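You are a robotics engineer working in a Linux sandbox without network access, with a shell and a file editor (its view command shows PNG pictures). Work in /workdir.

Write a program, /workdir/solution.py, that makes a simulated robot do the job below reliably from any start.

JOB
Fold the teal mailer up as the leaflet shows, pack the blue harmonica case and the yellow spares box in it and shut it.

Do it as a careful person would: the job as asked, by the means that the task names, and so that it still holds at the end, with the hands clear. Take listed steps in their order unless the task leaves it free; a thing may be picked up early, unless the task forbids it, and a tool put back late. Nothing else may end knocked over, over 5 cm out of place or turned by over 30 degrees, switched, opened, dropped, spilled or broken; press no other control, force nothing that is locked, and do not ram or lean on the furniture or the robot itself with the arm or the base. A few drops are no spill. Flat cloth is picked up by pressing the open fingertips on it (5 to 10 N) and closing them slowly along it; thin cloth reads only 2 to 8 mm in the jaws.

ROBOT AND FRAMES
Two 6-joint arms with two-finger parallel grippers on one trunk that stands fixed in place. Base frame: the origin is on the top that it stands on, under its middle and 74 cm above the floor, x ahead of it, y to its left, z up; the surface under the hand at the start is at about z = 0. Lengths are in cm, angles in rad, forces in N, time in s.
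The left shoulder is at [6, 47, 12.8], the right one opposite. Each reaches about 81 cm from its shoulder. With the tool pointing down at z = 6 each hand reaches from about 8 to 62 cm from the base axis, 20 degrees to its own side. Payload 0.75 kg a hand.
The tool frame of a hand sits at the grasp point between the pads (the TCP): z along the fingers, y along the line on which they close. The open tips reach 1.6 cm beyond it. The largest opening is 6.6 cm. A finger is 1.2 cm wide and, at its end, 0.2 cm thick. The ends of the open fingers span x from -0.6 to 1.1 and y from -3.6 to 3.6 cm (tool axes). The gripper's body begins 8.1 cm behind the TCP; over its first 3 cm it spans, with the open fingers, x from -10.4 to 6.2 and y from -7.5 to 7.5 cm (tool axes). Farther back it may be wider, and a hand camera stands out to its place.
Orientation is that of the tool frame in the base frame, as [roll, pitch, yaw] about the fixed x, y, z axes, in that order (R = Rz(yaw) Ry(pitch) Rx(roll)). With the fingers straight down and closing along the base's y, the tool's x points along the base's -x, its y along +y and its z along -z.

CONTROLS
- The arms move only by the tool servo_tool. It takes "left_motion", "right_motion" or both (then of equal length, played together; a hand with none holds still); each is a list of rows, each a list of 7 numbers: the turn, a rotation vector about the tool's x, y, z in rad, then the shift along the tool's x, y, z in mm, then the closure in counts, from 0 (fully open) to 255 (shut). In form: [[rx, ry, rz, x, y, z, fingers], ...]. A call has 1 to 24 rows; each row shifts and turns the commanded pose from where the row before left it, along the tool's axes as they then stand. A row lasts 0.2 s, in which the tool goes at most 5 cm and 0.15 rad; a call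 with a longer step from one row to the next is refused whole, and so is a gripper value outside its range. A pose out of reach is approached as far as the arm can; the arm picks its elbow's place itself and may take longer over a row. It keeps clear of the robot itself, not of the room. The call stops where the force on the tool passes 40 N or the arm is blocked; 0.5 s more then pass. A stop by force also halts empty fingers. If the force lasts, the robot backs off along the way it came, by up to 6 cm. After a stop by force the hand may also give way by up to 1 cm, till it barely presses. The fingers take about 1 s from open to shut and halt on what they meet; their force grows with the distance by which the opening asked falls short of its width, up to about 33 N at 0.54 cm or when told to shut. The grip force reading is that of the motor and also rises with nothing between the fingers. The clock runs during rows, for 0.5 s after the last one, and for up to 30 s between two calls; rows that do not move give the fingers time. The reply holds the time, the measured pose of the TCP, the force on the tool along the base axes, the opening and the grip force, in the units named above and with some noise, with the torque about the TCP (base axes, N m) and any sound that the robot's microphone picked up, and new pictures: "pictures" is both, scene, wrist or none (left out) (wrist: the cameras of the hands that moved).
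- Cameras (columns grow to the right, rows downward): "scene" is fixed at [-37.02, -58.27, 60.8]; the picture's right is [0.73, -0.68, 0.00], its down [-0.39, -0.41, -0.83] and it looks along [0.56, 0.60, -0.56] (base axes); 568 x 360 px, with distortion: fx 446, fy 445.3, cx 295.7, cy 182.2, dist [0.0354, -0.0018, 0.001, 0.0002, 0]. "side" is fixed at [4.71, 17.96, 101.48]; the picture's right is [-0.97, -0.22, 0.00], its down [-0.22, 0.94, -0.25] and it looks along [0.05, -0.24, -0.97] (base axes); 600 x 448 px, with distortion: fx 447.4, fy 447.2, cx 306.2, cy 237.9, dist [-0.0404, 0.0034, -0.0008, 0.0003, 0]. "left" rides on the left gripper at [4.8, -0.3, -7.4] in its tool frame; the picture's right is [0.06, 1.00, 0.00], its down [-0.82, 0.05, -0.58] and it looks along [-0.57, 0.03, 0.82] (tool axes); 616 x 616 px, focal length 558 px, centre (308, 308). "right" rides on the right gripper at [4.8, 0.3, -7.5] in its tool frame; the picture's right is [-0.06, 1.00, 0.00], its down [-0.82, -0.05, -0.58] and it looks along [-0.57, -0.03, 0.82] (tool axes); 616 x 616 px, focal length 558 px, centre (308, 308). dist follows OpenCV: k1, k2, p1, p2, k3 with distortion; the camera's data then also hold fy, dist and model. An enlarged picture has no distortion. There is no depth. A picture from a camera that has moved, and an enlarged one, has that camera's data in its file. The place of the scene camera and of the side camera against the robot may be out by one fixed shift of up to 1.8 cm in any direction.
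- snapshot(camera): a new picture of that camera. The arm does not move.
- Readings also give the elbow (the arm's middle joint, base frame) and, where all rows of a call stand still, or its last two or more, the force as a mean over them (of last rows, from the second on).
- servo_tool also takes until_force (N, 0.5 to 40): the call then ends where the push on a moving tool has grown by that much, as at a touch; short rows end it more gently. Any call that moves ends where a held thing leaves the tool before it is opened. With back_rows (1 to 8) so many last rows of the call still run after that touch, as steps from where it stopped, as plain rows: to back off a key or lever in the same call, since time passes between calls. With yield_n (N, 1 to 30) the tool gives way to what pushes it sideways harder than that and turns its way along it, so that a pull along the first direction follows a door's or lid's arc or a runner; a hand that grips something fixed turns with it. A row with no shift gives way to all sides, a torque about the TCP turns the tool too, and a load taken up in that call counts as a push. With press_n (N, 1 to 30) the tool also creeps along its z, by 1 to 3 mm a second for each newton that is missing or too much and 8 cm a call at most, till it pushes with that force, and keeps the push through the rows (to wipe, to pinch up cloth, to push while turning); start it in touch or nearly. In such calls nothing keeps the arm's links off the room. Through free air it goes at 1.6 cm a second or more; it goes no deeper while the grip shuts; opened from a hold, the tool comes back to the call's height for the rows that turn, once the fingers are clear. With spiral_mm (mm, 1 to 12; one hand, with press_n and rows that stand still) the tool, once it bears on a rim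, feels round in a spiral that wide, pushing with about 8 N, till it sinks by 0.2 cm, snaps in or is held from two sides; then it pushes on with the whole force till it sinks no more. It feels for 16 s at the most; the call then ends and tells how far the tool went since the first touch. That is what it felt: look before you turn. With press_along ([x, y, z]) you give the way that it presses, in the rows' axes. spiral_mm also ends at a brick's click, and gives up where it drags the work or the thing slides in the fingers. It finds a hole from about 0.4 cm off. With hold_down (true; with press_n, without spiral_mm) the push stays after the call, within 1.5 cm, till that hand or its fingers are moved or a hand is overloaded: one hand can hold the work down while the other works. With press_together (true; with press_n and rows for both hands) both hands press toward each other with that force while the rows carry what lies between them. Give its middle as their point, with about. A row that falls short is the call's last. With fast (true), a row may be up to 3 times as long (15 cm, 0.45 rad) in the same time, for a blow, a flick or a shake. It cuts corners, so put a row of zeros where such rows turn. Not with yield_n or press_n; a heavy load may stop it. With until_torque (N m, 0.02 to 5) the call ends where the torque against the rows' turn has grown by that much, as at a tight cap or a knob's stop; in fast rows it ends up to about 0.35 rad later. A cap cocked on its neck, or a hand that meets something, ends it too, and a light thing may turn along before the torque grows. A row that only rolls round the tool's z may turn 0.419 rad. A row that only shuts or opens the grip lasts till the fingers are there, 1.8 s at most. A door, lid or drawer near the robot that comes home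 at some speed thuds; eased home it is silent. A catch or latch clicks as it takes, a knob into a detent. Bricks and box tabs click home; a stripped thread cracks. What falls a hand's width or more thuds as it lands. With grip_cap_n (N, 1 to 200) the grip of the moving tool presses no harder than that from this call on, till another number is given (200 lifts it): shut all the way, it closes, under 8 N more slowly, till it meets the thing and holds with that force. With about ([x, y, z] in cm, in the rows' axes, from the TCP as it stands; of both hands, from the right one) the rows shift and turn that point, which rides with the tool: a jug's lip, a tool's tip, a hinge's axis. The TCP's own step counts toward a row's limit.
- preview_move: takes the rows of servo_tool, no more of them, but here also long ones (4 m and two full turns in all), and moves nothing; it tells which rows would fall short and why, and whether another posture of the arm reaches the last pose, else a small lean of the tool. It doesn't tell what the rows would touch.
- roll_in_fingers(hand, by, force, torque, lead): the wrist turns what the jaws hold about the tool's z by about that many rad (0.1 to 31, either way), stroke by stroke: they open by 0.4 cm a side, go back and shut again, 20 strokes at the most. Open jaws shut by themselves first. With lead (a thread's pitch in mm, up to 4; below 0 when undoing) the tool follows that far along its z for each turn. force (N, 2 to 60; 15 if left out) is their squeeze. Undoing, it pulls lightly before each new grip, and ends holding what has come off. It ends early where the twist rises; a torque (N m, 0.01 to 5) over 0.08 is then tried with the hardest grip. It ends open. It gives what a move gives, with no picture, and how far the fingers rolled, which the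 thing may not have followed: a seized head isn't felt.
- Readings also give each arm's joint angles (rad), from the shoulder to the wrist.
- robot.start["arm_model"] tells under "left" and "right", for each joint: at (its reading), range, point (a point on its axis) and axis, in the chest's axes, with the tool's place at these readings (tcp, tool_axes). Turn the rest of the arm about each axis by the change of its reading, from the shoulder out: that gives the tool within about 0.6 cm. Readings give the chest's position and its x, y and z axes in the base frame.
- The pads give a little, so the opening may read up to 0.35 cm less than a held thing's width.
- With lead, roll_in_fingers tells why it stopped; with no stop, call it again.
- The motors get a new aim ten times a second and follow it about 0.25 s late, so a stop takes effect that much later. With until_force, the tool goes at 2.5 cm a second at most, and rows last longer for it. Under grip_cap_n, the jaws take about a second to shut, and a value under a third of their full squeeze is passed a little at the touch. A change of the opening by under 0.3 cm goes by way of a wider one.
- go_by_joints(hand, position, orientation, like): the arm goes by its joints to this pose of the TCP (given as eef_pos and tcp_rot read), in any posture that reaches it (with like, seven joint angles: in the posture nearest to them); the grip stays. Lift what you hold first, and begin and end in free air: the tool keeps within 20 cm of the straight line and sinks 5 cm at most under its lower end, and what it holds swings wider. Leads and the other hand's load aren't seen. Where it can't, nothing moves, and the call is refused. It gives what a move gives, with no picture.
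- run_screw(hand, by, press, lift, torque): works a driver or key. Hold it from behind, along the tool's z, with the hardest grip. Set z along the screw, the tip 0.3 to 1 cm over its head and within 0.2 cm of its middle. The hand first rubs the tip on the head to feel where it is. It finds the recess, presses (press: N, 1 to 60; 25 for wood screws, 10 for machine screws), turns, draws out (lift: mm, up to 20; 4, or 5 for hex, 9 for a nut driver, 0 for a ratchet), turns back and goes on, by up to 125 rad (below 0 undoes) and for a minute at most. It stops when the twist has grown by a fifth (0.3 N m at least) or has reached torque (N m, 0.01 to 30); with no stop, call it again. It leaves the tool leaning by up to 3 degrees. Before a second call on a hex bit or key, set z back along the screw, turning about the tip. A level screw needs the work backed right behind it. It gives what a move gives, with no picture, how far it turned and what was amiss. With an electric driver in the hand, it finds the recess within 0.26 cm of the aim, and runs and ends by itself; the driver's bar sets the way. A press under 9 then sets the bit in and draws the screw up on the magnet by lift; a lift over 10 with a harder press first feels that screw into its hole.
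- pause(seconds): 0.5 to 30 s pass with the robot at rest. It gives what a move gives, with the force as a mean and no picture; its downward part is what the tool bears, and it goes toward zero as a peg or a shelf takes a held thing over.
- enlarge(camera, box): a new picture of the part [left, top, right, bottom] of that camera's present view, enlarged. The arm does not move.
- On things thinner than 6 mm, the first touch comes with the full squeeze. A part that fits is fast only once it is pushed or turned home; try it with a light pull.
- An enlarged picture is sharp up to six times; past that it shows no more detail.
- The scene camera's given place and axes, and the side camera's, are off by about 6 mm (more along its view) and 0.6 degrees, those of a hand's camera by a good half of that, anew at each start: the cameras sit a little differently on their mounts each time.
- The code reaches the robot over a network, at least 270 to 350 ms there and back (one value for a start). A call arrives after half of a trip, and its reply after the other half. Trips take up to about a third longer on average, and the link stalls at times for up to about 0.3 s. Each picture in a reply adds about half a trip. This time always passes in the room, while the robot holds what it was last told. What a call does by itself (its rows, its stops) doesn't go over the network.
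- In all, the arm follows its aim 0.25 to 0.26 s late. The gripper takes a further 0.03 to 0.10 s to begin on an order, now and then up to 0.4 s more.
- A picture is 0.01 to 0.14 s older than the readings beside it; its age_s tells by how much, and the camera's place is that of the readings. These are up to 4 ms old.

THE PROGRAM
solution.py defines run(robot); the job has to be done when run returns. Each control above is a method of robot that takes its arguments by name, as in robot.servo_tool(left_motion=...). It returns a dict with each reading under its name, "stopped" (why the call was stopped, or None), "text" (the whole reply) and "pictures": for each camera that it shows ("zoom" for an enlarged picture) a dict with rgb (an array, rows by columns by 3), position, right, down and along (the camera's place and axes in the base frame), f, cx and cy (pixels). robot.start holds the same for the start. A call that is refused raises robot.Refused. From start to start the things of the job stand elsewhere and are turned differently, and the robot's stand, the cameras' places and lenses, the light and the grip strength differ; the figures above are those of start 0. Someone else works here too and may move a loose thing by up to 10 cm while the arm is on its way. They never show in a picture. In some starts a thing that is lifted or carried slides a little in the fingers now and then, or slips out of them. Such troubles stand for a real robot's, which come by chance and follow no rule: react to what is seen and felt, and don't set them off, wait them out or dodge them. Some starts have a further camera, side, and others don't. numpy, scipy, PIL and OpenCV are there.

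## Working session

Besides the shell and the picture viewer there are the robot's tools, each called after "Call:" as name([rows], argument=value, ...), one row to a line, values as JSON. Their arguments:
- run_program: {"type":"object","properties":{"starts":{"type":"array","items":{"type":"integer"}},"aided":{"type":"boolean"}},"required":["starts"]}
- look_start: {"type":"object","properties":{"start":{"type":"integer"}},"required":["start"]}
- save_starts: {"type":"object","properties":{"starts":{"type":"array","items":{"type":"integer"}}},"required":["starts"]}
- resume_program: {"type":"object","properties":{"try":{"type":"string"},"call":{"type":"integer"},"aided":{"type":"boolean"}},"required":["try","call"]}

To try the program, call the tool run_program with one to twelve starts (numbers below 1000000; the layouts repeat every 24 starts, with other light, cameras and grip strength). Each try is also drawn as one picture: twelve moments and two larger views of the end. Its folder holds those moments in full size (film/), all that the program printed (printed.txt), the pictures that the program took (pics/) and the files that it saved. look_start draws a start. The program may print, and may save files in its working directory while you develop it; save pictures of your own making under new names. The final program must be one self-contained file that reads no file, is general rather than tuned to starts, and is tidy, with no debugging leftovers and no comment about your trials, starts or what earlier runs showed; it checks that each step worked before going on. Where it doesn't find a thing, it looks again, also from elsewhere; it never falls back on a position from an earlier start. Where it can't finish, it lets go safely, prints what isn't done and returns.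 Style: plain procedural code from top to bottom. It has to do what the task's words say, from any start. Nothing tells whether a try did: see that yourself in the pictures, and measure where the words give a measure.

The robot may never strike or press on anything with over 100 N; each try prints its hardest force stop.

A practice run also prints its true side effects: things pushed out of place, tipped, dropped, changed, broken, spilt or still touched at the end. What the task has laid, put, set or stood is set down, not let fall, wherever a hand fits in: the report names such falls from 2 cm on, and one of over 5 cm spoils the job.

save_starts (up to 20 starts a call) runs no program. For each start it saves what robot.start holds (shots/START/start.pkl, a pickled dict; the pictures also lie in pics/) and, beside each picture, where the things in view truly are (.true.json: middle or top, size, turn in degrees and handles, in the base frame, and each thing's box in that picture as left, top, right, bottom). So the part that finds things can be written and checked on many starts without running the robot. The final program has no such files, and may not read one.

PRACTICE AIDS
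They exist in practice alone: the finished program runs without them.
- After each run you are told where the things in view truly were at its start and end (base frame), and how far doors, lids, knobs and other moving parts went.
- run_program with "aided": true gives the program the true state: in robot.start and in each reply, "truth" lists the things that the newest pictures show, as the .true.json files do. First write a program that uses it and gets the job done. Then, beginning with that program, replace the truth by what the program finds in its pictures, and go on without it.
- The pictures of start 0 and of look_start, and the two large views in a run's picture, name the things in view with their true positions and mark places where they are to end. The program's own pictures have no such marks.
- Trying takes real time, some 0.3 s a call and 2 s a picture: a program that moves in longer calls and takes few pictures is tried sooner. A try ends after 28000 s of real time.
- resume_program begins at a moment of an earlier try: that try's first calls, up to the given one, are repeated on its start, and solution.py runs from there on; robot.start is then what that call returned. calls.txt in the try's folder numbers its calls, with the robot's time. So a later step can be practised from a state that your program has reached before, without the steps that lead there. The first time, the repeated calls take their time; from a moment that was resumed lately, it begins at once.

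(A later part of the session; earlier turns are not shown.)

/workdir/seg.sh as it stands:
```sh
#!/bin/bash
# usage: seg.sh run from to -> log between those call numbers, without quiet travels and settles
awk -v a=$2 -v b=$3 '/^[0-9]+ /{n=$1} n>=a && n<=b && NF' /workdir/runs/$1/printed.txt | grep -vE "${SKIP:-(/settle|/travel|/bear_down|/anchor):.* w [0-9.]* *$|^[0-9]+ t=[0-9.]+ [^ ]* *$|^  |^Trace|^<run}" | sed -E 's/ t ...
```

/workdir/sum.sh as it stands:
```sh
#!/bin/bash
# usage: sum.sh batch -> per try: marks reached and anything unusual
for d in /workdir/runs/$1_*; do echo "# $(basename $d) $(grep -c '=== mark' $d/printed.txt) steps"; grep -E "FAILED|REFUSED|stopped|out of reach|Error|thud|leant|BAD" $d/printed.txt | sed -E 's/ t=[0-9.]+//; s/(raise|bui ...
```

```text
truly, at the start (base frame, cm): teal mailer middle [5.2, -18.7, 0.2], turned -89.0 degrees; blue harmonica case middle [18.1, 23.7, 1.8], turned -1.0 degrees; teal mailer inside top [5.6, -18.7, 0.3], turned -89.0 degrees; yellow spares box middle [18.0, 16.5, 1.3], turned -1.0 degrees; teal mailer left lid wing middle [23.5, -6.6, 0.2], turned to 0.0 degrees (shut 90.0, open 0.0); red patch lead middle [41.2, 24.2, 0.3]; trackball ball middle [43.5, -45.7, 3.1], turned 86.0 degrees; teal mailer right lid wing middle [23.7, -30.5, 0.2], turned to 0.0 degrees (shut 90.0, open 0.0); goods tray middle [18.1, 20.1, 0.6], turned -91.0 degrees; red plug middle [50.9, 21.9, 0.6], turned -90.0 degrees; teal mailer left back ear middle [14.3, -6.1, 0.2], turned to 0.0 degrees (shut 90.0, open 0.0); teal mailer tuck flap middle [32.5, -18.5, 0.2], turned to -0.0 degrees (shut 90.0, open 0.0); mailer leaflet middle [55.6, -17.2, 13.3], turned -79.0 degrees; small white dish middle [43.5, -45.7, 1.0],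 turned -94.0 degrees; red plug middle [50.9, 26.4, 0.6], turned -90.0 degrees; teal mailer lid middle [23.7, -18.6, 0.2], turned to -0.0 degrees (shut 90.0, open 0.0)
truly, at the end (base frame, cm): teal mailer middle [25.4, -2.7, 0.2], turned -89.0 degrees; blue harmonica case middle [23.9, -2.8, 1.7], turned 91.0 degrees; teal mailer inside top [25.8, -2.7, 0.3], turned -89.0 degrees; yellow spares box middle [29.0, -2.6, 1.2], turned 91.0 degrees; teal mailer left wall top middle [25.3, 7.3, 7.5], turned to 83.4 degrees (shut 90.0, open 0.0); teal mailer left outer wall middle [25.3, 7.6, 3.8], turned to 89.7 degrees (shut 90.0, open 0.0); teal mailer left lid wing middle [25.5, 6.5, 4.5], turned to 89.2 degrees (shut 90.0, open 0.0); teal mailer left back ear middle [28.3, 7.3, 3.6], turned to 89.5 degrees (shut 90.0, open 0.0); teal mailer left inner wall middle [25.3, 6.9, 3.9], turned to 96.0 degrees (shut 90.0, open 0.0); teal mailer left front ear middle [22.1, 7.2, 3.7], turned to 89.5 degrees (shut 90.0, open 0.0); goods tray middle [18.1, 20.1, 0.6], turned -91.0 degrees; red patch lead middle [41.2, 24.2, 0.3]; trackball ball middle [43.5, -45.7, 3.1], turned 86.0 degrees; teal mailer lid middle [25.5, -2.7, 7.2], turned to 91.9 degrees (shut 90.0, open 0.0); small white dish middle [43.5, -45.7, 1.0], turned -94.0 degrees; teal mailer right wall top middle [25.6, -12.7, 7.5], turned to 83.9 degrees (shut 90.0, open 0.0)
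truly, parts that move: teal mailer left lid wing turns from 90 (shut) to 0 (open) degrees: 0 at the start, -11.4 to 106.1 on the way, 89.2 at the end; teal mailer right lid wing turns from 90 (shut) to 0 (open) degrees: 0 at the start, -1 to 107 on the way, 89.2 at the end; teal mailer left back ear turns from 90 (shut) to 0 (open) degrees: 0 at the start, -42.6 to 143.4 on the way, 89.5 at the end; teal mailer tuck flap turns from 90 (shut) to 0 (open) degrees: -0 at the start, -0 to 107.9 on the way, 87.7 at the end; teal mailer lid turns from 90 (shut) to 0 (open) degrees: -0 at the start, -1.7 to 93.6 on the way, 91.9 at the end; teal mailer right back ear turns from 90 (shut) to 0 (open) degrees: 0 at the start, -31.8 to 144.6 on the way, 89.5 at the end; teal mailer right wall top turns from 90 (shut) to 0 (open) degrees: 0 at the start, -0.9 to 93.2 on the way, 83.9 at the end; teal mailer right outer wall turns from 90 (shut) to 0 (open) degrees: -0 at the start, -5.3 to 90.3 on the way, 89.7 at the end

start 103: the program ran to its end; ended at 1029 s after 539 calls; force stops 1, the hardest at 40 N; side effects: none; picture: runs/060_start103/film.png
truly, at the start (base frame, cm): teal mailer middle [6.5, -17.9, 0.2], turned -71.0 degrees; blue harmonica case middle [8.1, 23.8, 1.8], turned -7.0 degrees; teal mailer inside top [6.9, -17.7, 0.3], turned -71.0 degrees; yellow spares box middle [7.3, 16.6, 1.3], turned -7.0 degrees; teal mailer left lid wing middle [20.1, -0.7, 0.2], turned to 0.0 degrees (shut 90.0, open 0.0); teal mailer tuck flap middle [32.3, -9.1, 0.2], turned to -0.0 degrees (shut 90.0, open 0.0); teal mailer lid middle [24.0, -11.9, 0.2], turned to -0.0 degrees (shut 90.0, open 0.0); teal mailer left back ear middle [11.2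, -3.1, 0.2], turned to 0.0 degrees (shut 90.0, open 0.0); teal mailer back wall middle [15.3, -14.9, 0.2], turned to -0.0 degrees (shut 90.0, open 0.0); teal mailer right lid wing middle [27.8, -23.2, 0.2], turned to 0.0 degrees (shut 90.0, open 0.0); mailer leaflet middle [56.7, -3.8, 13.3], turned -96.0 degrees; teal mailer right back ear middle [19.2, -26.8, 0.2], turned to 0.0 degrees (shut 90.0, open 0.0); red patch lead middle [41.2, 24.2, 0.3]; teal mailer left outer wall middle [2.0, -4.6, 0.2], turned to -0.0 degrees (shut 90.0, open 0.0); goods tray middle [7.7, 20.2, 0.6], turned -97.0 degrees; teal mailer left inner wall middle [-0.5, 2.9, 0.2], turned to 0.0 degrees (shut 90.0, open 0.0)
truly, at the end (base frame, cm): teal mailer middle [24.1, -3.4, 0.2], turned -93.0 degrees; blue harmonica case middle [22.9, -3.3, 1.7], turned -93.0 degrees; teal mailer inside top [24.5, -3.4, 0.3], turned -93.0 degrees; yellow spares box middle [27.6, -3.4, 1.2], turned -93.0 degrees; teal mailer left wall top middle [24.6, 6.6, 7.5], turned to 87.2 degrees (shut 90.0, open 0.0); teal mailer left outer wall middle [24.6, 6.9, 3.8], turned to 89.6 degrees (shut 90.0, open 0.0); teal mailer left lid wing middle [24.8, 5.8, 4.5], turned to 89.2 degrees (shut 90.0, open 0.0); teal mailer left back ear middle [27.7, 6.4, 3.6], turned to 89.5 degrees (shut 90.0, open 0.0); teal mailer left inner wall middle [24.6, 6.2, 3.9], turned to 92.2 degrees (shut 90.0, open 0.0); teal mailer left front ear middle [21.1, 6.8, 3.9], turned to 89.5 degrees (shut 90.0, open 0.0); trackball ball middle [22.4, -55.1, 3.1], turned 74.0 degrees; red patch lead middle [41.2, 24.2, 0.3]; teal mailer lid middle [24.2, -3.4, 7.2], turned to 91.9 degrees (shut 90.0, open 0.0); small white dish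 middle [22.4, -55.1, 1.0], turned -106.0 degrees; goods tray middle [7.7, 20.2, 0.6], turned -97.0 degrees; teal mailer right wall top middle [23.5, -13.4, 7.5], turned to 84.7 degrees (shut 90.0, open 0.0)
truly, parts that move: teal mailer left lid wing turns from 90 (shut) to 0 (open) degrees: 0 at the start, -7.2 to 107.3 on the way, 89.2 at the end; teal mailer tuck flap turns from 90 (shut) to 0 (open) degrees: -0 at the start, -0 to 109.8 on the way, 87.5 at the end; teal mailer lid turns from 90 (shut) to 0 (open) degrees: -0 at the start, -1.4 to 92.1 on the way, 91.9 at the end; teal mailer left back ear turns from 90 (shut) to 0 (open) degrees: 0 at the start, -42.7 to 145.2 on the way, 89.5 at the end; teal mailer back wall turns from 90 (shut) to 0 (open) degrees: -0 at the start, -0 to 149.1 on the way, 90.4 at the end; teal mailer right lid wing turns from 90 (shut) to 0 (open) degrees: 0 at the start, -0.3 to 105.3 on the way, 89.2 at the end; teal mailer right back ear turns from 90 (shut) to 0 (open) degrees: 0 at the start, -31.5 to 140.4 on the way, 89.5 at the end; teal mailer left outer wall turns from 90 (shut) to 0 (open) degrees: -0 at the start, -0.2 to 90.1 on the way, 89.6 at the end

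start 104: the program ran to its end; ended at 1016 s after 555 calls; force stops 0; side effects: none; picture: runs/060_start104/film.png
truly, at the start (base frame, cm): teal mailer middle [10.0, -18.7, 0.2], turned -60.0 degrees; blue harmonica case middle [13.8, 27.0, 1.8], turned -78.0 degrees; teal mailer inside top [10.3, -18.5, 0.3], turned -60.0 degrees; yellow spares box middle [6.8, 25.4, 1.3], turned -78.0 degrees; teal mailer right lid wing middle [31.9, -19.9, 0.2], turned to 0.0 degrees (shut 90.0, open 0.0); teal mailer lid middle [26.0, -9.5, 0.2], turned to -0.0 degrees (shut 90.0, open 0.0); teal mailer tuck flap middle [33.6, -5.2, 0.2], turned to -0.0 degrees (shut 90.0, open 0.0); teal mailer right back ear middle [24.2, -25.0, 0.2], turned to 0.0 degrees (shut 90.0, open 0.0); teal mailer back wall middle [18.1, -14.1, 0.2], turned to -0.0 degrees (shut 90.0, open 0.0); mailer leaflet middle [55.4, -21.7, 13.3], turned -102.0 degrees; red patch lead middle [41.2, 24.2, 0.3]; teal mailer left lid wing middle [20.0, 0.8, 0.2], turned to 0.0 degrees (shut 90.0, open 0.0); teal mailer right outer wall middle [16.9, -30.9, 0.2], turned to -0.0 degrees (shut 90.0, open 0.0); teal mailer right wall top middle [18.9, -34.3, 0.2], turned to 0.0 degrees (shut 90.0, open 0.0); red plug middle [50.9, 21.8, 0.6], turned -90.0 degrees; teal mailer left back ear middle [11.7, -3.3, 0.2], turned to 0.0 degrees (shut 90.0, open 0.0)
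truly, at the end (base frame, cm): teal mailer middle [25.1, -2.7, 0.2], turned -90.0 degrees; blue harmonica case middle [23.9, -2.8, 1.7], turned -90.0 degrees; teal mailer inside top [25.5, -2.7, 0.3], turned -90.0 degrees; yellow spares box middle [28.7, -2.6, 1.2], turned -90.0 degrees; teal mailer left wall top middle [25.1, 7.3, 7.5], turned to 85.8 degrees (shut 90.0, open 0.0); teal mailer left outer wall middle [25.1, 7.6, 3.8], turned to 89.6 degrees (shut 90.0, open 0.0); teal mailer left lid wing middle [25.4, 6.5, 4.5], turned to 89.2 degrees (shut 90.0, open 0.0); teal mailer left back ear middle [28.2, 7.3, 3.7], turned to 89.5 degrees (shut 90.0, open 0.0); teal mailer left inner wall middle [25.1, 6.9, 3.9], turned to 93.6 degrees (shut 90.0, open 0.0); teal mailer left front ear middle [21.9, 7.3, 3.7], turned to 89.5 degrees (shut 90.0, open 0.0); red patch lead middle [41.2, 24.2, 0.3]; trackball ball middle [25.9, -55.3, 3.1], turned 88.0 degrees; teal mailer lid middle [25.3, -2.7, 7.2], turned to 92.3 degrees (shut 90.0, open 0.0); small white dish middle [25.9, -55.3, 1.0], turned -92.0 degrees; goods tray middle [10.3, 26.2, 0.6], turned -168.0 degrees; teal mailer right wall top middle [25.2, -12.7, 7.5], turned to 86.0 degrees (shut 90.0, open 0.0)
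truly, parts that move: teal mailer right lid wing turns from 90 (shut) to 0 (open) degrees: 0 at the start, -0.3 to 107.8 on the way, 89.2 at the end; teal mailer lid turns from 90 (shut) to 0 (open) degrees: -0 at the start, -2.4 to 92.4 on the way, 92.3 at the end; teal mailer tuck flap turns from 90 (shut) to 0 (open) degrees: -0 at the start, -0 to 115.7 on the way, 87.3 at the end; teal mailer right back ear turns from 90 (shut) to 0 (open) degrees: 0 at the start, -29.6 to 149.6 on the way, 89.5 at the end; teal mailer back wall turns from 90 (shut) to 0 (open) degrees: -0 at the start, -0 to 148.8 on the way, 90.1 at the end; teal mailer left lid wing turns from 90 (shut) to 0 (open) degrees: 0 at the start, -9.6 to 106 on the way, 89.2 at the end; teal mailer right outer wall turns from 90 (shut) to 0 (open) degrees: -0 at the start, -6.5 to 90.3 on the way, 89.6 at the end; teal mailer right wall top turns from 90 (shut) to 0 (open) degrees: 0 at the start, -0.5 to 97.3 on the way, 86 at the end

start 106: the program ran to its end; ended at 973 s after 478 calls; force stops 1, the hardest at 40 N; side effects: none; picture: runs/060_start106/film.png
truly, at the start (base frame, cm): teal mailer middle [6.3, -16.3, 0.2], turned -92.0 degrees; blue harmonica case middle [8.7, 24.0, 1.8], turned -103.0 degrees; teal mailer inside top [6.7, -16.4, 0.3], turned -92.0 degrees; yellow spares box middle [1.6, 25.6, 1.3], turned -103.0 degrees; mailer leaflet middle [50.3, -12.8, 13.3], turned -80.0 degrees; teal mailer tuck flap middle [33.5, -17.3, 0.2], turned to -0.0 degrees (shut 90.0, open 0.0); teal mailer lid middle [24.7, -17.0, 0.2], turned to -0.0 degrees (shut 90.0, open 0.0); teal mailer left lid wing middle [25.1, -5.1, 0.2], turned to 0.0 degrees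 (shut 90.0, open 0.0); teal mailer back wall middle [15.6, -16.7, 0.2], turned to -0.0 degrees (shut 90.0, open 0.0); teal mailer left back ear middle [15.8, -4.1, 0.2], turned to 0.0 degrees (shut 90.0, open 0.0); teal mailer right lid wing middle [24.2, -28.9, 0.2], turned to 0.0 degrees (shut 90.0, open 0.0); red patch lead middle [36.2, 24.2, 0.3]; red plug middle [45.9, 21.8, 0.6], turned -90.0 degrees; red plug middle [45.9, 26.4, 0.6], turned -90.0 degrees; teal mailer right back ear middle [15.0, -29.2, 0.2], turned to 0.0 degrees (shut 90.0, open 0.0); teal mailer left outer wall middle [6.7, -2.3, 0.2], turned to -0.0 degrees (shut 90.0, open 0.0)
truly, at the end (base frame, cm): teal mailer middle [24.7, -2.6, 0.2], turned -90.0 degrees; blue harmonica case middle [23.6, -2.7, 1.7], turned -92.0 degrees; teal mailer inside top [25.1, -2.6, 0.3], turned -90.0 degrees; yellow spares box middle [28.0, -2.9, 1.2], turned -92.0 degrees; teal mailer left wall top middle [24.7, 7.4, 7.5], turned to 86.3 degrees (shut 90.0, open 0.0); teal mailer left outer wall middle [24.7, 7.8, 3.8], turned to 89.6 degrees (shut 90.0, open 0.0); teal mailer left lid wing middle [24.9, 6.6, 4.5], turned to 89.2 degrees (shut 90.0, open 0.0); teal mailer left back ear middle [27.8, 7.4, 3.6], turned to 89.5 degrees (shut 90.0, open 0.0); teal mailer left inner wall middle [24.7, 7.0, 3.9], turned to 93.2 degrees (shut 90.0, open 0.0); teal mailer left front ear middle [21.2, 7.4, 3.9], turned to 89.5 degrees (shut 90.0, open 0.0); red patch lead middle [36.2, 24.2, 0.3]; trackball ball middle [22.1, -54.9, 3.1], turned 57.0 degrees; teal mailer lid middle [24.7, -2.6, 7.2], turned to 91.7 degrees (shut 90.0, open 0.0); red plug middle [45.9, 21.8, 0.6], turned -90.0 degrees; small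 white dish middle [22.1, -54.9, 1.0], turned -123.0 degrees; teal mailer back wall middle [30.3, -2.6, 3.8], turned to 90.7 degrees (shut 90.0, open 0.0)
truly, parts that move: teal mailer tuck flap turns from 90 (shut) to 0 (open) degrees: -0 at the start, -0.5 to 108.2 on the way, 87.8 at the end; teal mailer lid turns from 90 (shut) to 0 (open) degrees: -0 at the start, -0.9 to 92.8 on the way, 91.7 at the end; teal mailer left lid wing turns from 90 (shut) to 0 (open) degrees: 0 at the start, -9.5 to 108.4 on the way, 89.2 at the end; teal mailer back wall turns from 90 (shut) to 0 (open) degrees: -0 at the start, -0 to 150.5 on the way, 90.7 at the end; teal mailer left back ear turns from 90 (shut) to 0 (open) degrees: 0 at the start, -45.5 to 143.1 on the way, 89.5 at the end; teal mailer right lid wing turns from 90 (shut) to 0 (open) degrees: 0 at the start, -0.7 to 105.8 on the way, 89.2 at the end; teal mailer right back ear turns from 90 (shut) to 0 (open) degrees: 0 at the start, -37.8 to 147.4 on the way, 89.5 at the end; teal mailer left outer wall turns from 90 (shut) to 0 (open) degrees: -0 at the start, -0.1 to 90.3 on the way, 89.6 at the end

start 107: the program ran to its end; ended at 938 s after 479 calls; force stops 1, the hardest at 40 N; side effects: none; picture: runs/060_start107/film.png
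truly, at the start (base frame, cm): teal mailer middle [12.6, -20.1, 0.2], turned -87.0 degrees; blue harmonica case middle [7.7, 25.2, 1.8], turned 91.0 degrees; teal mailer inside top [13.0, -20.0, 0.3], turned -87.0 degrees; yellow spares box middle [14.9, 25.3, 1.3], turned 91.0 degrees; teal mailer tuck flap middle [39.8, -18.7, 0.2], turned to -0.0 degrees (shut 90.0, open 0.0); teal mailer lid middle [31.0, -19.1, 0.2], turned to -0.0 degrees (shut 90.0, open 0.0); teal mailer right lid wing middle [31.6, -31.0, 0.2], turned to 0.0 degrees (shut 90.0, open 0.0); mailer leaflet middle [55.6, -8.8, 13.3], turned -90.0 degrees; teal mailer left lid wing middle [30.4, -7.2, 0.2], turned to 0.0 degrees (shut 90.0, open 0.0); teal mailer back wall middle [21.9, -19.6, 0.2], turned to -0.0 degrees (shut 90.0, open 0.0); red patch lead middle [41.2, 24.2, 0.3]; teal mailer right back ear middle [22.4, -32.1, 0.2], turned to 0.0 degrees (shut 90.0, open 0.0); teal mailer left back ear middle [21.1, -7.1, 0.2], turned to 0.0 degrees (shut 90.0, open 0.0); red plug middle [50.9, 21.9, 0.6], turned -90.0 degrees; teal mailer left inner wall middle [11.5, 1.8, 0.2], turned to 0.0 degrees (shut 90.0, open 0.0); red plug middle [50.9, 26.4, 0.6], turned -90.0 degrees
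truly, at the end (base frame, cm): teal mailer middle [25.5, -2.5, 0.2], turned -89.0 degrees; blue harmonica case middle [24.2, -2.5, 1.7], turned 91.0 degrees; teal mailer inside top [25.9, -2.4, 0.3], turned -89.0 degrees; yellow spares box middle [29.0, -2.3, 1.2], turned 91.0 degrees; teal mailer left wall top middle [25.3, 7.6, 7.5], turned to 83.9 degrees (shut 90.0, open 0.0); teal mailer left outer wall middle [25.3, 7.9, 3.8], turned to 89.7 degrees (shut 90.0, open 0.0); teal mailer left lid wing middle [25.5, 6.8, 4.5], turned to 89.2 degrees (shut 90.0, open 0.0); teal mailer left back ear middle [28.3, 7.6, 3.6], turned to 89.5 degrees (shut 90.0, open 0.0); teal mailer left inner wall middle [25.3, 7.2, 3.9], turned to 95.5 degrees (shut 90.0, open 0.0); teal mailer left front ear middle [22.1, 7.5, 3.7], turned to 89.5 degrees (shut 90.0, open 0.0); red patch lead middle [41.2, 24.2, 0.3]; trackball ball middle [29.0, -55.9, 3.1], turned 61.0 degrees; teal mailer lid middle [25.5, -2.5, 7.2], turned to 91.4 degrees (shut 90.0, open 0.0); goods tray middle [11.3, 25.3, 0.6], turned 1.0 degrees; small white dish middle [29.0, -55.9, 1.0], turned -119.0 degrees; teal mailer back wall middle [31.0, -2.3, 3.8], turned to 91.0 degrees (shut 90.0, open 0.0)
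truly, parts that move: teal mailer tuck flap turns from 90 (shut) to 0 (open) degrees: -0 at the start, -0 to 107.3 on the way, 88.3 at the end; teal mailer lid turns from 90 (shut) to 0 (open) degrees: -0 at the start, -1.3 to 91.5 on the way, 91.4 at the end; teal mailer right lid wing turns from 90 (shut) to 0 (open) degrees: 0 at the start, -1.7 to 105.8 on the way, 89.2 at the end; teal mailer left lid wing turns from 90 (shut) to 0 (open) degrees: 0 at the start, -9.2 to 105.4 on the way, 89.2 at the end; teal mailer back wall turns from 90 (shut) to 0 (open) degrees: -0 at the start, -0 to 148.2 on the way, 91 at the end; teal mailer right back ear turns from 90 (shut) to 0 (open) degrees: 0 at the start, -27.8 to 143.2 on the way, 89.5 at the end; teal mailer left back ear turns from 90 (shut) to 0 (open) degrees: 0 at the start, -42.7 to 142.5 on the way, 89.5 at the end; teal mailer left inner wall turns from 90 (shut) to 0 (open) degrees: 0 at the start, 0 to 108.6 on the way, 95.5 at the end

start 110: the program ran to its end; ended at 1007 s after 512 calls; force stops 16, the hardest at 53 N; side effects: none; picture: runs/060_start110/film.png
truly, at the start (base frame, cm): teal mailer middle [7.6, -18.4, 0.2], turned -112.0 degrees; blue harmonica case middle [14.8, 24.6, 1.8], turned 1.0 degrees; teal mailer inside top [8.0, -18.5, 0.3], turned -112.0 degrees; yellow spares box middle [15.0, 17.4, 1.3], turned 1.0 degrees; red patch lead middle [41.2, 24.2, 0.3]; red plug middle [50.9, 21.8, 0.6], turned -90.0 degrees; teal mailer left inner wall middle [15.7, 2.0, 0.2], turned to 0.0 degrees (shut 90.0, open 0.0); teal mailer left wall top middle [14.2, -1.7, 0.2], turned to 0.0 degrees (shut 90.0, open 0.0); goods tray middle [14.9, 21.0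, 0.6], turned -89.0 degrees; red plug middle [50.9, 26.4, 0.6], turned -90.0 degrees; teal mailer left back ear middle [20.7, -10.1, 0.2], turned to 0.0 degrees (shut 90.0, open 0.0); teal mailer left lid wing middle [29.1, -14.1, 0.2], turned to 0.0 degrees (shut 90.0, open 0.0); teal mailer tuck flap middle [32.9, -28.4, 0.2], turned to -0.0 degrees (shut 90.0, open 0.0); mailer leaflet middle [55.0, -13.6, 13.3], turned -87.0 degrees; teal mailer lid middle [24.8, -25.2, 0.2], turned to -0.0 degrees (shut 90.0, open 0.0); teal mailer left outer wall middle [12.8, -5.4, 0.2], turned to -0.0 degrees (shut 90.0, open 0.0)
truly, at the end (base frame, cm): teal mailer middle [25.1, -2.9, 0.2], turned -91.0 degrees; blue harmonica case middle [23.7, -2.9, 1.7], turned 89.0 degrees; teal mailer inside top [25.5, -2.9, 0.3], turned -91.0 degrees; yellow spares box middle [28.7, -2.8, 1.2], turned 89.0 degrees; teal mailer left inner wall middle [25.4, 14.7, 8.5], turned to -53.5 degrees (shut 90.0, open 0.0); teal mailer left lid wing middle [30.2, 7.7, 13.1], turned to 57.8 degrees (shut 90.0, open 0.0); teal mailer left wall top middle [25.4, 12.9, 5.2], turned to 71.6 degrees (shut 90.0, open 0.0); teal mailer left outer wall middle [25.3, 10.3, 2.5], turned to 39.9 degrees (shut 90.0, open 0.0); teal mailer left back ear middle [28.9, 7.5, 3.9], turned to 80.2 degrees (shut 90.0, open 0.0); teal mailer left front ear middle [21.7, 7.5, 3.9], turned to 81.8 degrees (shut 90.0, open 0.0); teal mailer tuck flap middle [30.5, -3.0, 20.4], turned to 57.3 degrees (shut 90.0, open 0.0); goods tray middle [14.9, 21.0, 0.6], turned -89.0 degrees; teal mailer right lid wing middle [32.1, -14.9, 12.8], turned to 0.1 degrees (shut 90.0, open 0.0); teal mailer lid middle [32.3, -3.0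, 12.9], turned to -0.4 degrees (shut 90.0, open 0.0); red patch lead middle [41.2, 24.2, 0.3]; trackball ball middle [27.7, -56.1, 3.1], turned 67.0 degrees
truly, parts that move: teal mailer left inner wall turns from 90 (shut) to 0 (open) degrees: 0 at the start, -122.7 to 39.1 on the way, -53.5 at the end; teal mailer left wall top turns from 90 (shut) to 0 (open) degrees: 0 at the start, -14.3 to 124.8 on the way, 71.6 at the end; teal mailer left back ear turns from 90 (shut) to 0 (open) degrees: 0 at the start, -44.7 to 139.7 on the way, 80.2 at the end; teal mailer left lid wing turns from 90 (shut) to 0 (open) degrees: 0 at the start, -11.9 to 105.3 on the way, 57.8 at the end; teal mailer tuck flap turns from 90 (shut) to 0 (open) degrees: -0 at the start, -0 to 103.9 on the way, 57.3 at the end; teal mailer lid turns from 90 (shut) to 0 (open) degrees: -0 at the start, -0.4 to 5.9 on the way, -0.4 at the end; teal mailer left outer wall turns from 90 (shut) to 0 (open) degrees: -0 at the start, -0.1 to 92 on the way, 39.9 at the end; teal mailer right lid wing turns from 90 (shut) to 0 (open) degrees: 0 at the start, 0 to 0.3 on the way, 0.1 at the end

start 112: the program ran to its end; ended at 975 s after 506 calls; force stops 1, the hardest at 40 N; side effects: none; picture: runs/060_start112/film.png
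truly, at the start (base frame, cm): teal mailer middle [9.4, -19.7, 0.2], turned -115.0 degrees; blue harmonica case middle [13.3, 24.4, 1.8], turned -1.0 degrees; teal mailer inside top [9.8, -19.9, 0.3], turned -115.0 degrees; yellow spares box middle [13.1, 17.2, 1.3], turned -1.0 degrees; teal mailer left inner wall middle [18.8, 0.1, 0.2], turned to 0.0 degrees (shut 90.0, open 0.0); mailer leaflet middle [55.7, -11.3, 13.3], turned -99.0 degrees; teal mailer left wall top middle [17.1, -3.5, 0.2], turned to 0.0 degrees (shut 90.0, open 0.0); teal mailer left back ear middle [23.0, -12.3, 0.2], turned to 0.0 degrees (shut 90.0, open 0.0); blue plug middle [50.9, -52.8, 0.6], turned -90.0 degrees; teal mailer tuck flap middle [34.0, -31.3, 0.2], turned to -0.0 degrees (shut 90.0, open 0.0); blue patch lead middle [41.2, -55.1, 0.3]; trackball ball middle [29.1, -53.0, 3.1], turned 64.0 degrees; teal mailer left lid wing middle [31.1, -16.8, 0.2], turned to 0.0 degrees (shut 90.0, open 0.0); red patch lead middle [41.2, 24.2, 0.3]; teal mailer left outer wall middle [15.4, -7.1, 0.2], turned to -0.0 degrees (shut 90.0, open 0.0); blue plug middle [50.9, -57.4, 0.6], turned -90.0 degrees
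truly, at the end (base frame, cm): teal mailer middle [24.0, -2.3, 0.2], turned -90.0 degrees; blue harmonica case middle [23.0, -2.3, 1.7], turned 89.0 degrees; teal mailer inside top [24.4, -2.3, 0.3], turned -90.0 degrees; yellow spares box middle [27.6, -2.1, 1.2], turned 90.0 degrees; teal mailer left wall top middle [24.0, 7.7, 7.5], turned to 81.5 degrees (shut 90.0, open 0.0); teal mailer left outer wall middle [24.0, 8.1, 3.8], turned to 89.7 degrees (shut 90.0, open 0.0); teal mailer left lid wing middle [24.2, 6.9, 4.5], turned to 89.2 degrees (shut 90.0, open 0.0); teal mailer left back ear middle [27.1, 7.7, 3.6], turned to 89.5 degrees (shut 90.0, open 0.0); teal mailer left inner wall middle [24.0, 7.3, 4.0], turned to 97.8 degrees (shut 90.0, open 0.0); teal mailer left front ear middle [20.4, 7.7, 3.9], turned to 89.5 degrees (shut 90.0, open 0.0); trackball ball middle [29.1, -53.0, 3.1], turned 64.0 degrees; goods tray middle [13.2, 20.8, 0.6], turned -91.0 degrees; red patch lead middle [41.2, 24.2, 0.3]; teal mailer lid middle [24.1, -2.3, 7.2], turned to 91.7 degrees (shut 90.0, open 0.0); small white dish middle [29.1, -53.0, 1.0], turned -116.0 degrees; teal mailer back wall middle [29.6, -2.3, 3.8], turned to 90.7 degrees (shut 90.0, open 0.0)
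truly, parts that move: teal mailer left inner wall turns from 90 (shut) to 0 (open) degrees: 0 at the start, -0.1 to 110 on the way, 97.8 at the end; teal mailer left wall top turns from 90 (shut) to 0 (open) degrees: 0 at the start, -0.1 to 89.3 on the way, 81.5 at the end; teal mailer left back ear turns from 90 (shut) to 0 (open) degrees: 0 at the start, -45.3 to 140.1 on the way, 89.5 at the end; teal mailer tuck flap turns from 90 (shut) to 0 (open) degrees: -0 at the start, -0 to 102.7 on the way, 87.7 at the end; teal mailer left lid wing turns from 90 (shut) to 0 (open) degrees: 0 at the start, -10 to 108.7 on the way, 89.2 at the end; teal mailer left outer wall turns from 90 (shut) to 0 (open) degrees: -0 at the start, -0.1 to 90.3 on the way, 89.7 at the end; teal mailer right lid wing turns from 90 (shut) to 0 (open) degrees: 0 at the start, -1.2 to 107.3 on the way, 89.2 at the end; teal mailer lid turns from 90 (shut) to 0 (open) degrees: -0 at the start, -0.5 to 94.8 on the way, 91.7 at the end

start 113: the program ran to its end; ended at 1052 s after 531 calls; force stops 0; side effects: none; picture: runs/060_start113/film.png
truly, at the start (base frame, cm): teal mailer middle [10.1, -19.8, 0.2], turned -74.0 degrees; blue harmonica case middle [10.8, 24.2, 1.8], turned 2.0 degrees; teal mailer inside top [10.5, -19.7, 0.3], turned -74.0 degrees; yellow spares box middle [11.0, 17.0, 1.3], turned 2.0 degrees; teal mailer left lid wing middle [24.6, -3.4, 0.2], turned to 0.0 degrees (shut 90.0, open 0.0); teal mailer left back ear middle [15.6, -5.3, 0.2], turned to 0.0 degrees (shut 90.0, open 0.0); teal mailer tuck flap middle [36.3, -12.5, 0.2], turned to -0.0 degrees (shut 90.0, open 0.0); teal mailer lid middle [27.9, -14.8, 0.2], turned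 to -0.0 degrees (shut 90.0, open 0.0); teal mailer right lid wing middle [31.1, -26.3, 0.2], turned to 0.0 degrees (shut 90.0, open 0.0); teal mailer right back ear middle [22.3, -29.4, 0.2], turned to 0.0 degrees (shut 90.0, open 0.0); teal mailer back wall middle [19.1, -17.3, 0.2], turned to -0.0 degrees (shut 90.0, open 0.0); mailer leaflet middle [54.6, -7.2, 13.3], turned -78.0 degrees; teal mailer left outer wall middle [6.4, -6.3, 0.2], turned to -0.0 degrees (shut 90.0, open 0.0); teal mailer left wall top middle [5.3, -2.5, 0.2], turned to 0.0 degrees (shut 90.0, open 0.0); teal mailer right wall top middle [15.0, -37.1, 0.2], turned to 0.0 degrees (shut 90.0, open 0.0); teal mailer right outer wall middle [13.9, -33.3, 0.2], turned to -0.0 degrees (shut 90.0, open 0.0)
truly, at the end (base frame, cm): teal mailer middle [23.5, -2.9, 0.2], turned -93.0 degrees; blue harmonica case middle [22.2, -3.0, 1.7], turned 87.0 degrees; teal mailer inside top [23.9, -2.9, 0.3], turned -93.0 degrees; yellow spares box middle [26.6, -3.1, 1.2], turned 87.0 degrees; teal mailer left wall top middle [24.0, 7.1, 7.5], turned to 85.6 degrees (shut 90.0, open 0.0); teal mailer left outer wall middle [24.0, 7.4, 3.8], turned to 89.6 degrees (shut 90.0, open 0.0); teal mailer left lid wing middle [24.3, 6.3, 4.5], turned to 89.2 degrees (shut 90.0, open 0.0); teal mailer left back ear middle [27.1, 6.9, 3.7], turned to 89.5 degrees (shut 90.0, open 0.0); teal mailer left inner wall middle [24.0, 6.7, 3.9], turned to 93.8 degrees (shut 90.0, open 0.0); teal mailer left front ear middle [20.5, 7.3, 3.9], turned to 89.5 degrees (shut 90.0, open 0.0); trackball ball middle [27.5, -53.3, 3.1], turned 66.0 degrees; red patch lead middle [41.2, 24.2, 0.3]; small white dish middle [27.5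, -53.3, 1.0], turned -114.0 degrees; goods tray middle [10.9, 20.6, 0.6], turned -88.0 degrees; teal mailer lid middle [23.6, -2.9, 7.2], turned to 92.1 degrees (shut 90.0, open 0.0); teal mailer right wall top middle [23.0, -12.9, 7.5], turned to 86.6 degrees (shut 90.0, open 0.0)
truly, parts that move: teal mailer left lid wing turns from 90 (shut) to 0 (open) degrees: 0 at the start, -11.4 to 106.6 on the way, 89.2 at the end; teal mailer left back ear turns from 90 (shut) to 0 (open) degrees: 0 at the start, -45.1 to 144.8 on the way, 89.5 at the end; teal mailer tuck flap turns from 90 (shut) to 0 (open) degrees: -0 at the start, -0 to 108.8 on the way, 87.3 at the end; teal mailer lid turns from 90 (shut) to 0 (open) degrees: -0 at the start, -2.1 to 92.1 on the way, 92.1 at the end; teal mailer right lid wing turns from 90 (shut) to 0 (open) degrees: 0 at the start, -0.9 to 106.7 on the way, 89.2 at the end; teal mailer right back ear turns from 90 (shut) to 0 (open) degrees: 0 at the start, -40.8 to 146.8 on the way, 89.5 at the end; teal mailer back wall turns from 90 (shut) to 0 (open) degrees: -0 at the start, -0 to 151.2 on the way, 90.2 at the end; teal mailer left outer wall turns from 90 (shut) to 0 (open) degrees: -0 at the start, -0.1 to 90.3 on the way, 89.6 at the end

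start 119: the program ran to its end; ended at 998 s after 522 calls; force stops 0; side effects: none; picture: runs/060_start119/film.png
truly, at the start (base frame, cm): teal mailer middle [12.8, -19.2, 0.2], turned -128.0 degrees; blue harmonica case middle [9.5, 24.9, 1.8], turned -83.0 degrees; teal mailer inside top [13.2, -19.5, 0.3], turned -128.0 degrees; yellow spares box middle [2.3, 23.9, 1.3], turned -83.0 degrees; teal mailer left inner wall middle [26.3, -1.9, 0.2], turned to 0.0 degrees (shut 90.0, open 0.0); teal mailer left back ear middle [27.8, -15.0, 0.2], turned to 0.0 degrees (shut 90.0, open 0.0); teal mailer left lid wing middle [34.7, -21.1, 0.2], turned to 0.0 degrees (shut 90.0, open 0.0); teal mailer left wall top middle [23.9, -5.0, 0.2], turned to 0.0 degrees (shut 90.0, open 0.0); red patch lead middle [41.2, 24.2, 0.3]; teal mailer back wall middle [20.2, -25.0, 0.2], turned to -0.0 degrees (shut 90.0, open 0.0); teal mailer lid middle [27.4, -30.6, 0.2], turned to -0.0 degrees (shut 90.0, open 0.0); teal mailer left outer wall middle [21.5, -8.2, 0.2], turned to -0.0 degrees (shut 90.0, open 0.0); red plug middle [50.9, 21.9, 0.6], turned -90.0 degrees; teal mailer tuck flap middle [34.3, -36.0, 0.2], turned to -0.0 degrees (shut 90.0, open 0.0); mailer leaflet middle [55.9, -22.1, 13.3], turned -93.0 degrees; red plug middle [50.9, 26.4, 0.6], turned -90.0 degrees
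truly, at the end (base frame, cm): teal mailer middle [25.1, -3.0, 0.2], turned -89.0 degrees; blue harmonica case middle [24.1, -3.0, 1.7], turned -90.0 degrees; teal mailer inside top [25.5, -3.0, 0.3], turned -89.0 degrees; yellow spares box middle [28.6, -2.7, 1.2], turned -89.0 degrees; teal mailer left wall top middle [24.9, 7.0, 7.5], turned to 81.8 degrees (shut 90.0, open 0.0); teal mailer left outer wall middle [24.9, 7.4, 3.8], turned to 89.7 degrees (shut 90.0, open 0.0); teal mailer left lid wing middle [25.1, 6.3, 4.5], turned to 89.2 degrees (shut 90.0, open 0.0); teal mailer left back ear middle [27.9, 7.1, 3.6], turned to 89.5 degrees (shut 90.0, open 0.0); teal mailer left inner wall middle [24.9, 6.7, 4.0], turned to 97.6 degrees (shut 90.0, open 0.0); teal mailer left front ear middle [21.7, 7.0, 3.7], turned to 89.5 degrees (shut 90.0, open 0.0); red patch lead middle [41.2, 24.2, 0.3]; trackball ball middle [22.0, -54.2, 3.1], turned 54.0 degrees; teal mailer lid middle [25.1, -3.0, 7.2], turned to 91.6 degrees (shut 90.0, open 0.0); small white dish middle [22.0, -54.2, 1.0], turned -126.0 degrees; teal mailer back wall middle [30.7, -2.9, 3.8], turned to 90.8 degrees (shut 90.0, open 0.0); teal mailer right wall top middle [25.3, -13.0, 7.5], turned to 83.8 degrees (shut 90.0, open 0.0)
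truly, parts that move: teal mailer left inner wall turns from 90 (shut) to 0 (open) degrees: 0 at the start, -0.1 to 110.2 on the way, 97.6 at the end; teal mailer left back ear turns from 90 (shut) to 0 (open) degrees: 0 at the start, -45.7 to 139.7 on the way, 89.5 at the end; teal mailer left lid wing turns from 90 (shut) to 0 (open) degrees: 0 at the start, -7.8 to 112.3 on the way, 89.2 at the end; teal mailer left wall top turns from 90 (shut) to 0 (open) degrees: 0 at the start, -0.1 to 85.2 on the way, 81.8 at the end; teal mailer back wall turns from 90 (shut) to 0 (open) degrees: -0 at the start, -0 to 150.9 on the way, 90.8 at the end; teal mailer lid turns from 90 (shut) to 0 (open) degrees: -0 at the start, -0.4 to 91.7 on the way, 91.6 at the end; teal mailer left outer wall turns from 90 (shut) to 0 (open) degrees: -0 at the start, -0.1 to 90.3 on the way, 89.7 at the end; teal mailer tuck flap turns from 90 (shut) to 0 (open) degrees: -0 at the start, -0 to 111.7 on the way, 88 at the end
```

```bash
cd /workdir; N=4 W=130 ./sum.sh 060; grep -n "mark" runs/060_start110/printed.txt; ./seg.sh 060_start110 145 215 | cut -c1-170
```

```text
# 060_start103 11 steps
188 raise_front_wall:980 >> F:141 LFE:-10 RFE:-9 place:26.6 -19.8 6.0 stopped in row 4 (right hand): force 40 N
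# 060_start104 11 steps
# 060_start106 11 steps
131 raise_front_wall:980 >> F:142 LFE:-11 RFE:-10 place:27.5 -18.6 6.0 stopped in row 4 (right hand): force 40 N
# 060_start107 11 steps
131 raise_front_wall:980 >> F:142 LFE:-12 RFE:-11 place:27.2 -19.5 7.0 stopped in row 4 (right hand): force 40 N
# 060_start110 7 steps
53 square_up/slide:834 >> place:7.7 -18.1 -19.0 stopped in row 3 (right hand): force 40 N
214 roll_side/roll_over:1103 >> LFE:90 LT:2 LI:-6 place:23.5 -17.3 -1.0 stopped in row 11 (left hand): force 40 N
243 roll_side/roll_over:1103 >> LT:7 LI:-20 stopped in row 12 (left hand): force 40 N
254 roll_side:1126 stopped in row 2 (left hand): force 40 N
# 060_start112 11 steps
159 raise_front_wall:980 >> F:143 LFE:-12 RFE:-12 place:26.9 -18.7 4.0 stopped in row 4 (right hand): force 40 N
# 060_start113 11 steps
329 roll_side/roll_over:1103 >> RT:99 RI:46 stopped in row 12 (right hand): the held thing left the tool
# 060_start119 11 steps
237 roll_side/roll_over:1103 >> LT:84 LI:63 stopped in row 12 (left hand): the held thing left the tool
# 060_start78 11 steps
65 pin/bear_down:346 stopped in row 2 (left hand): force 40 N
505 shut_lid/press_lid_home:1440 >> L:66 T:107 stopped in row 12 (left hand): the held thing left the tool
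# 060_start81 11 steps
# 060_start97 11 steps
# 060_start98 11 steps
25:=== mark find_mailer at call 39
52:=== mark square_up at call 74
85:=== mark raise_back_wall at call 115
119:=== mark raise_front_wall at call 157
222:=== mark build_left_wall at call 289
290:=== mark build_right_wall at call 383
343:=== mark pack_goods at call 457
145 pin:828 | l 1.0 15.9 0.6 e 0 -1 -1 F -4 10 13 w 6.59 
149 raise_front_wall:978 | r -13.5 8.0 0.6 e -1 0 -1 F -2 1 7 w 0.00 
150 raise_front_wall:980 | r -2.2 8.2 4.6 e -16 2 12 F -8 -11 3 w 0.00 >> F:130 
151 raise_front_wall:980 | r -0.9 8.3 3.7 e -3 3 2 F -19 -12 26 w 0.00 >> F:143 LFE:-10 RFE:-9 place:27.8 -19.3 4.0 
153 raise_front_wall:982 | r -8.5 8.1 5.6 e -1 1 -2 F 1 5 2 w 0.00 >> F:88 RFE:-13 
SEE115 raise_front_wall:984 [27.6 -19.4 4.3] d 0.5 0.1 0.8 err -0.2 -0.1 0.3 fit 293 346 F=86/88 B=88/87 L=-1/-0
=== mark raise_front_wall at call 157
160 build_left_wall:1138 | r -5.7 -5.5 4.6 e -0 -0 -2 F -10 -6 1 w 3.49 
161 build_left_wall:1140 | r -5.6 -5.5 4.6 e 0 0 0 F 2 1 16 w 0.20 
164 slide:834 | r -10.2 -2.3 4.7 e 3 0 1 F 8 6 1 w 0.18 >> place:23.7 -16.9 0.0 
SEE124 slide:836 [23.4 -17.0 0.0] d 0.4 0.0 0.0 err -0.2 -0.2 0.0 fit 291 354
SEE126 fold_ears:1012 [23.3 -17.0 0.2] d -0.0 0.0 0.1 err -0.3 -0.2 0.2 fit 303 360 F=88/89 B=87/87 L=-0/nan LBE=-13/-13 LFE=-12/-13
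175 fold_ears:1019 | l 2.4 8.6 3.4 e -11 17 -3 F -4 19 3 w 0.00 >> B:80 LBE:116 
176 fold_ears:1019 | l 3.5 7.2 3.4 e 0 3 -4 F -4 21 1 w 0.00 >> LBE:139 
178 fold_ears:1021 | l 2.7 12.4 2.4 e -0 1 -5 F 7 -16 -8 w 0.00 >> B:76 LBE:80 
180 fold_ears:1019 | l -3.0 6.8 3.2 e 3 -0 -5 F -1 11 6 w 0.00 >> LFE:141 
182 fold_ears:1021 | l -2.6 12.3 2.2 e 0 -1 -6 F 5 -15 -8 w 0.00 >> LFE:82 
SEE137 fold_ears:1012 [23.2 -17.1 -0.2] d -0.2 -0.1 -0.3 err -0.3 -0.1 0.8 fit 328 387 F=89/89 B=77/77 L=-1/nan LBE=82/80 LFE=84/82
189 pry:854 | l -3.1 22.8 1.8 e -1 -2 1 F 2 -3 6 w 6.61 
190 pry:856 | l -3.0 22.6 0.5 e -0 4 -1 F -5 20 7 w 6.61 
191 pry:857 | l -3.0 23.1 0.4 e 0 3 -1 F 4 -7 0 w 4.91 
192 pry:861 | l -2.9 20.6 6.1 e 1 1 -0 F -5 19 -1 w 2.81 >> LT:19 LI:39 place:23.5 -17.2 -1.0 
193 pry:862 | l -3.0 20.2 6.6 e 0 1 -2 F -5 16 -3 w 6.61 >> LO:8 LT:10 LI:25 
194 pick_up_flap:869 | l -3.1 24.0 3.0 e -1 -2 2 F 2 -2 3 w 6.61 >> LO:0 LT:5 LI:16 
196 pick_up_flap:872 | l -3.0 20.3 5.0 e -0 1 1 F 0 5 4 w 3.51 >> LO:7 LT:10 LI:25 
197 pick_up_flap:873 | l -3.1 21.0 4.4 e -1 -3 3 F 6 -18 -0 w 0.20 >> LI:29 place:23.4 -16.9 -1.0 
198 lift_side:1041 | l -3.0 13.3 12.2 e 0 -1 -2 F -6 22 -4 w 0.18 >> LFE:88 LO:69 LT:4 LI:11 tilt:2.0 0.5 
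199 lift_side:1044 | l -3.1 19.3 13.7 e -1 0 -3 F -1 0 -10 w 2.48 >> LFE:83 LO:34 LI:17 
SEE150 lift_side:1046 [23.2 -17.0 -0.3] d 0.0 0.1 -0.2 err -0.2 -0.1 -0.3 fit 242 278 TILT(1, 0.3) LO=32/34 LT=24/6
206 nudge_back_wall:1055 | l 6.0 10.4 11.0 e 3 -1 -6 F 16 -19 -0 w 0.00 >> B:89 LO:25 tilt:0.0 0.3 
207 nudge_back_wall:1056 | l 10.1 10.6 10.6 e 1 1 -2 F -17 18 -1 w 0.00 
SEE155 nudge_back_wall:1058 [23.1 -17.0 0.3] d -0.1 0.0 0.6 err -0.3 -0.1 0.3 fit 214 277 TILT(1, 0.2) B=89/88 L=-1/1
212 travel:478 | l -1.3 24.4 4.5 e -0 -2 2 F -5 12 2 w 6.61 >> LO:20 
213 roll_over:1102 | l -1.1 8.9 7.0 e 2 -6 21 F -5 20 16 w 6.61 >> B:83 LBE:92 LFE:97 LO:91 LT:-7 LI:-29 
214 roll_over:1103 | l -1.0 7.8 6.8 e 3 -9 41 F 7 -25 10 w 4.57 >> LFE:90 LT:2 LI:-6 place:23.5 -17.3 -1.0 stopped in row 11 (left hand): force 40 N
```

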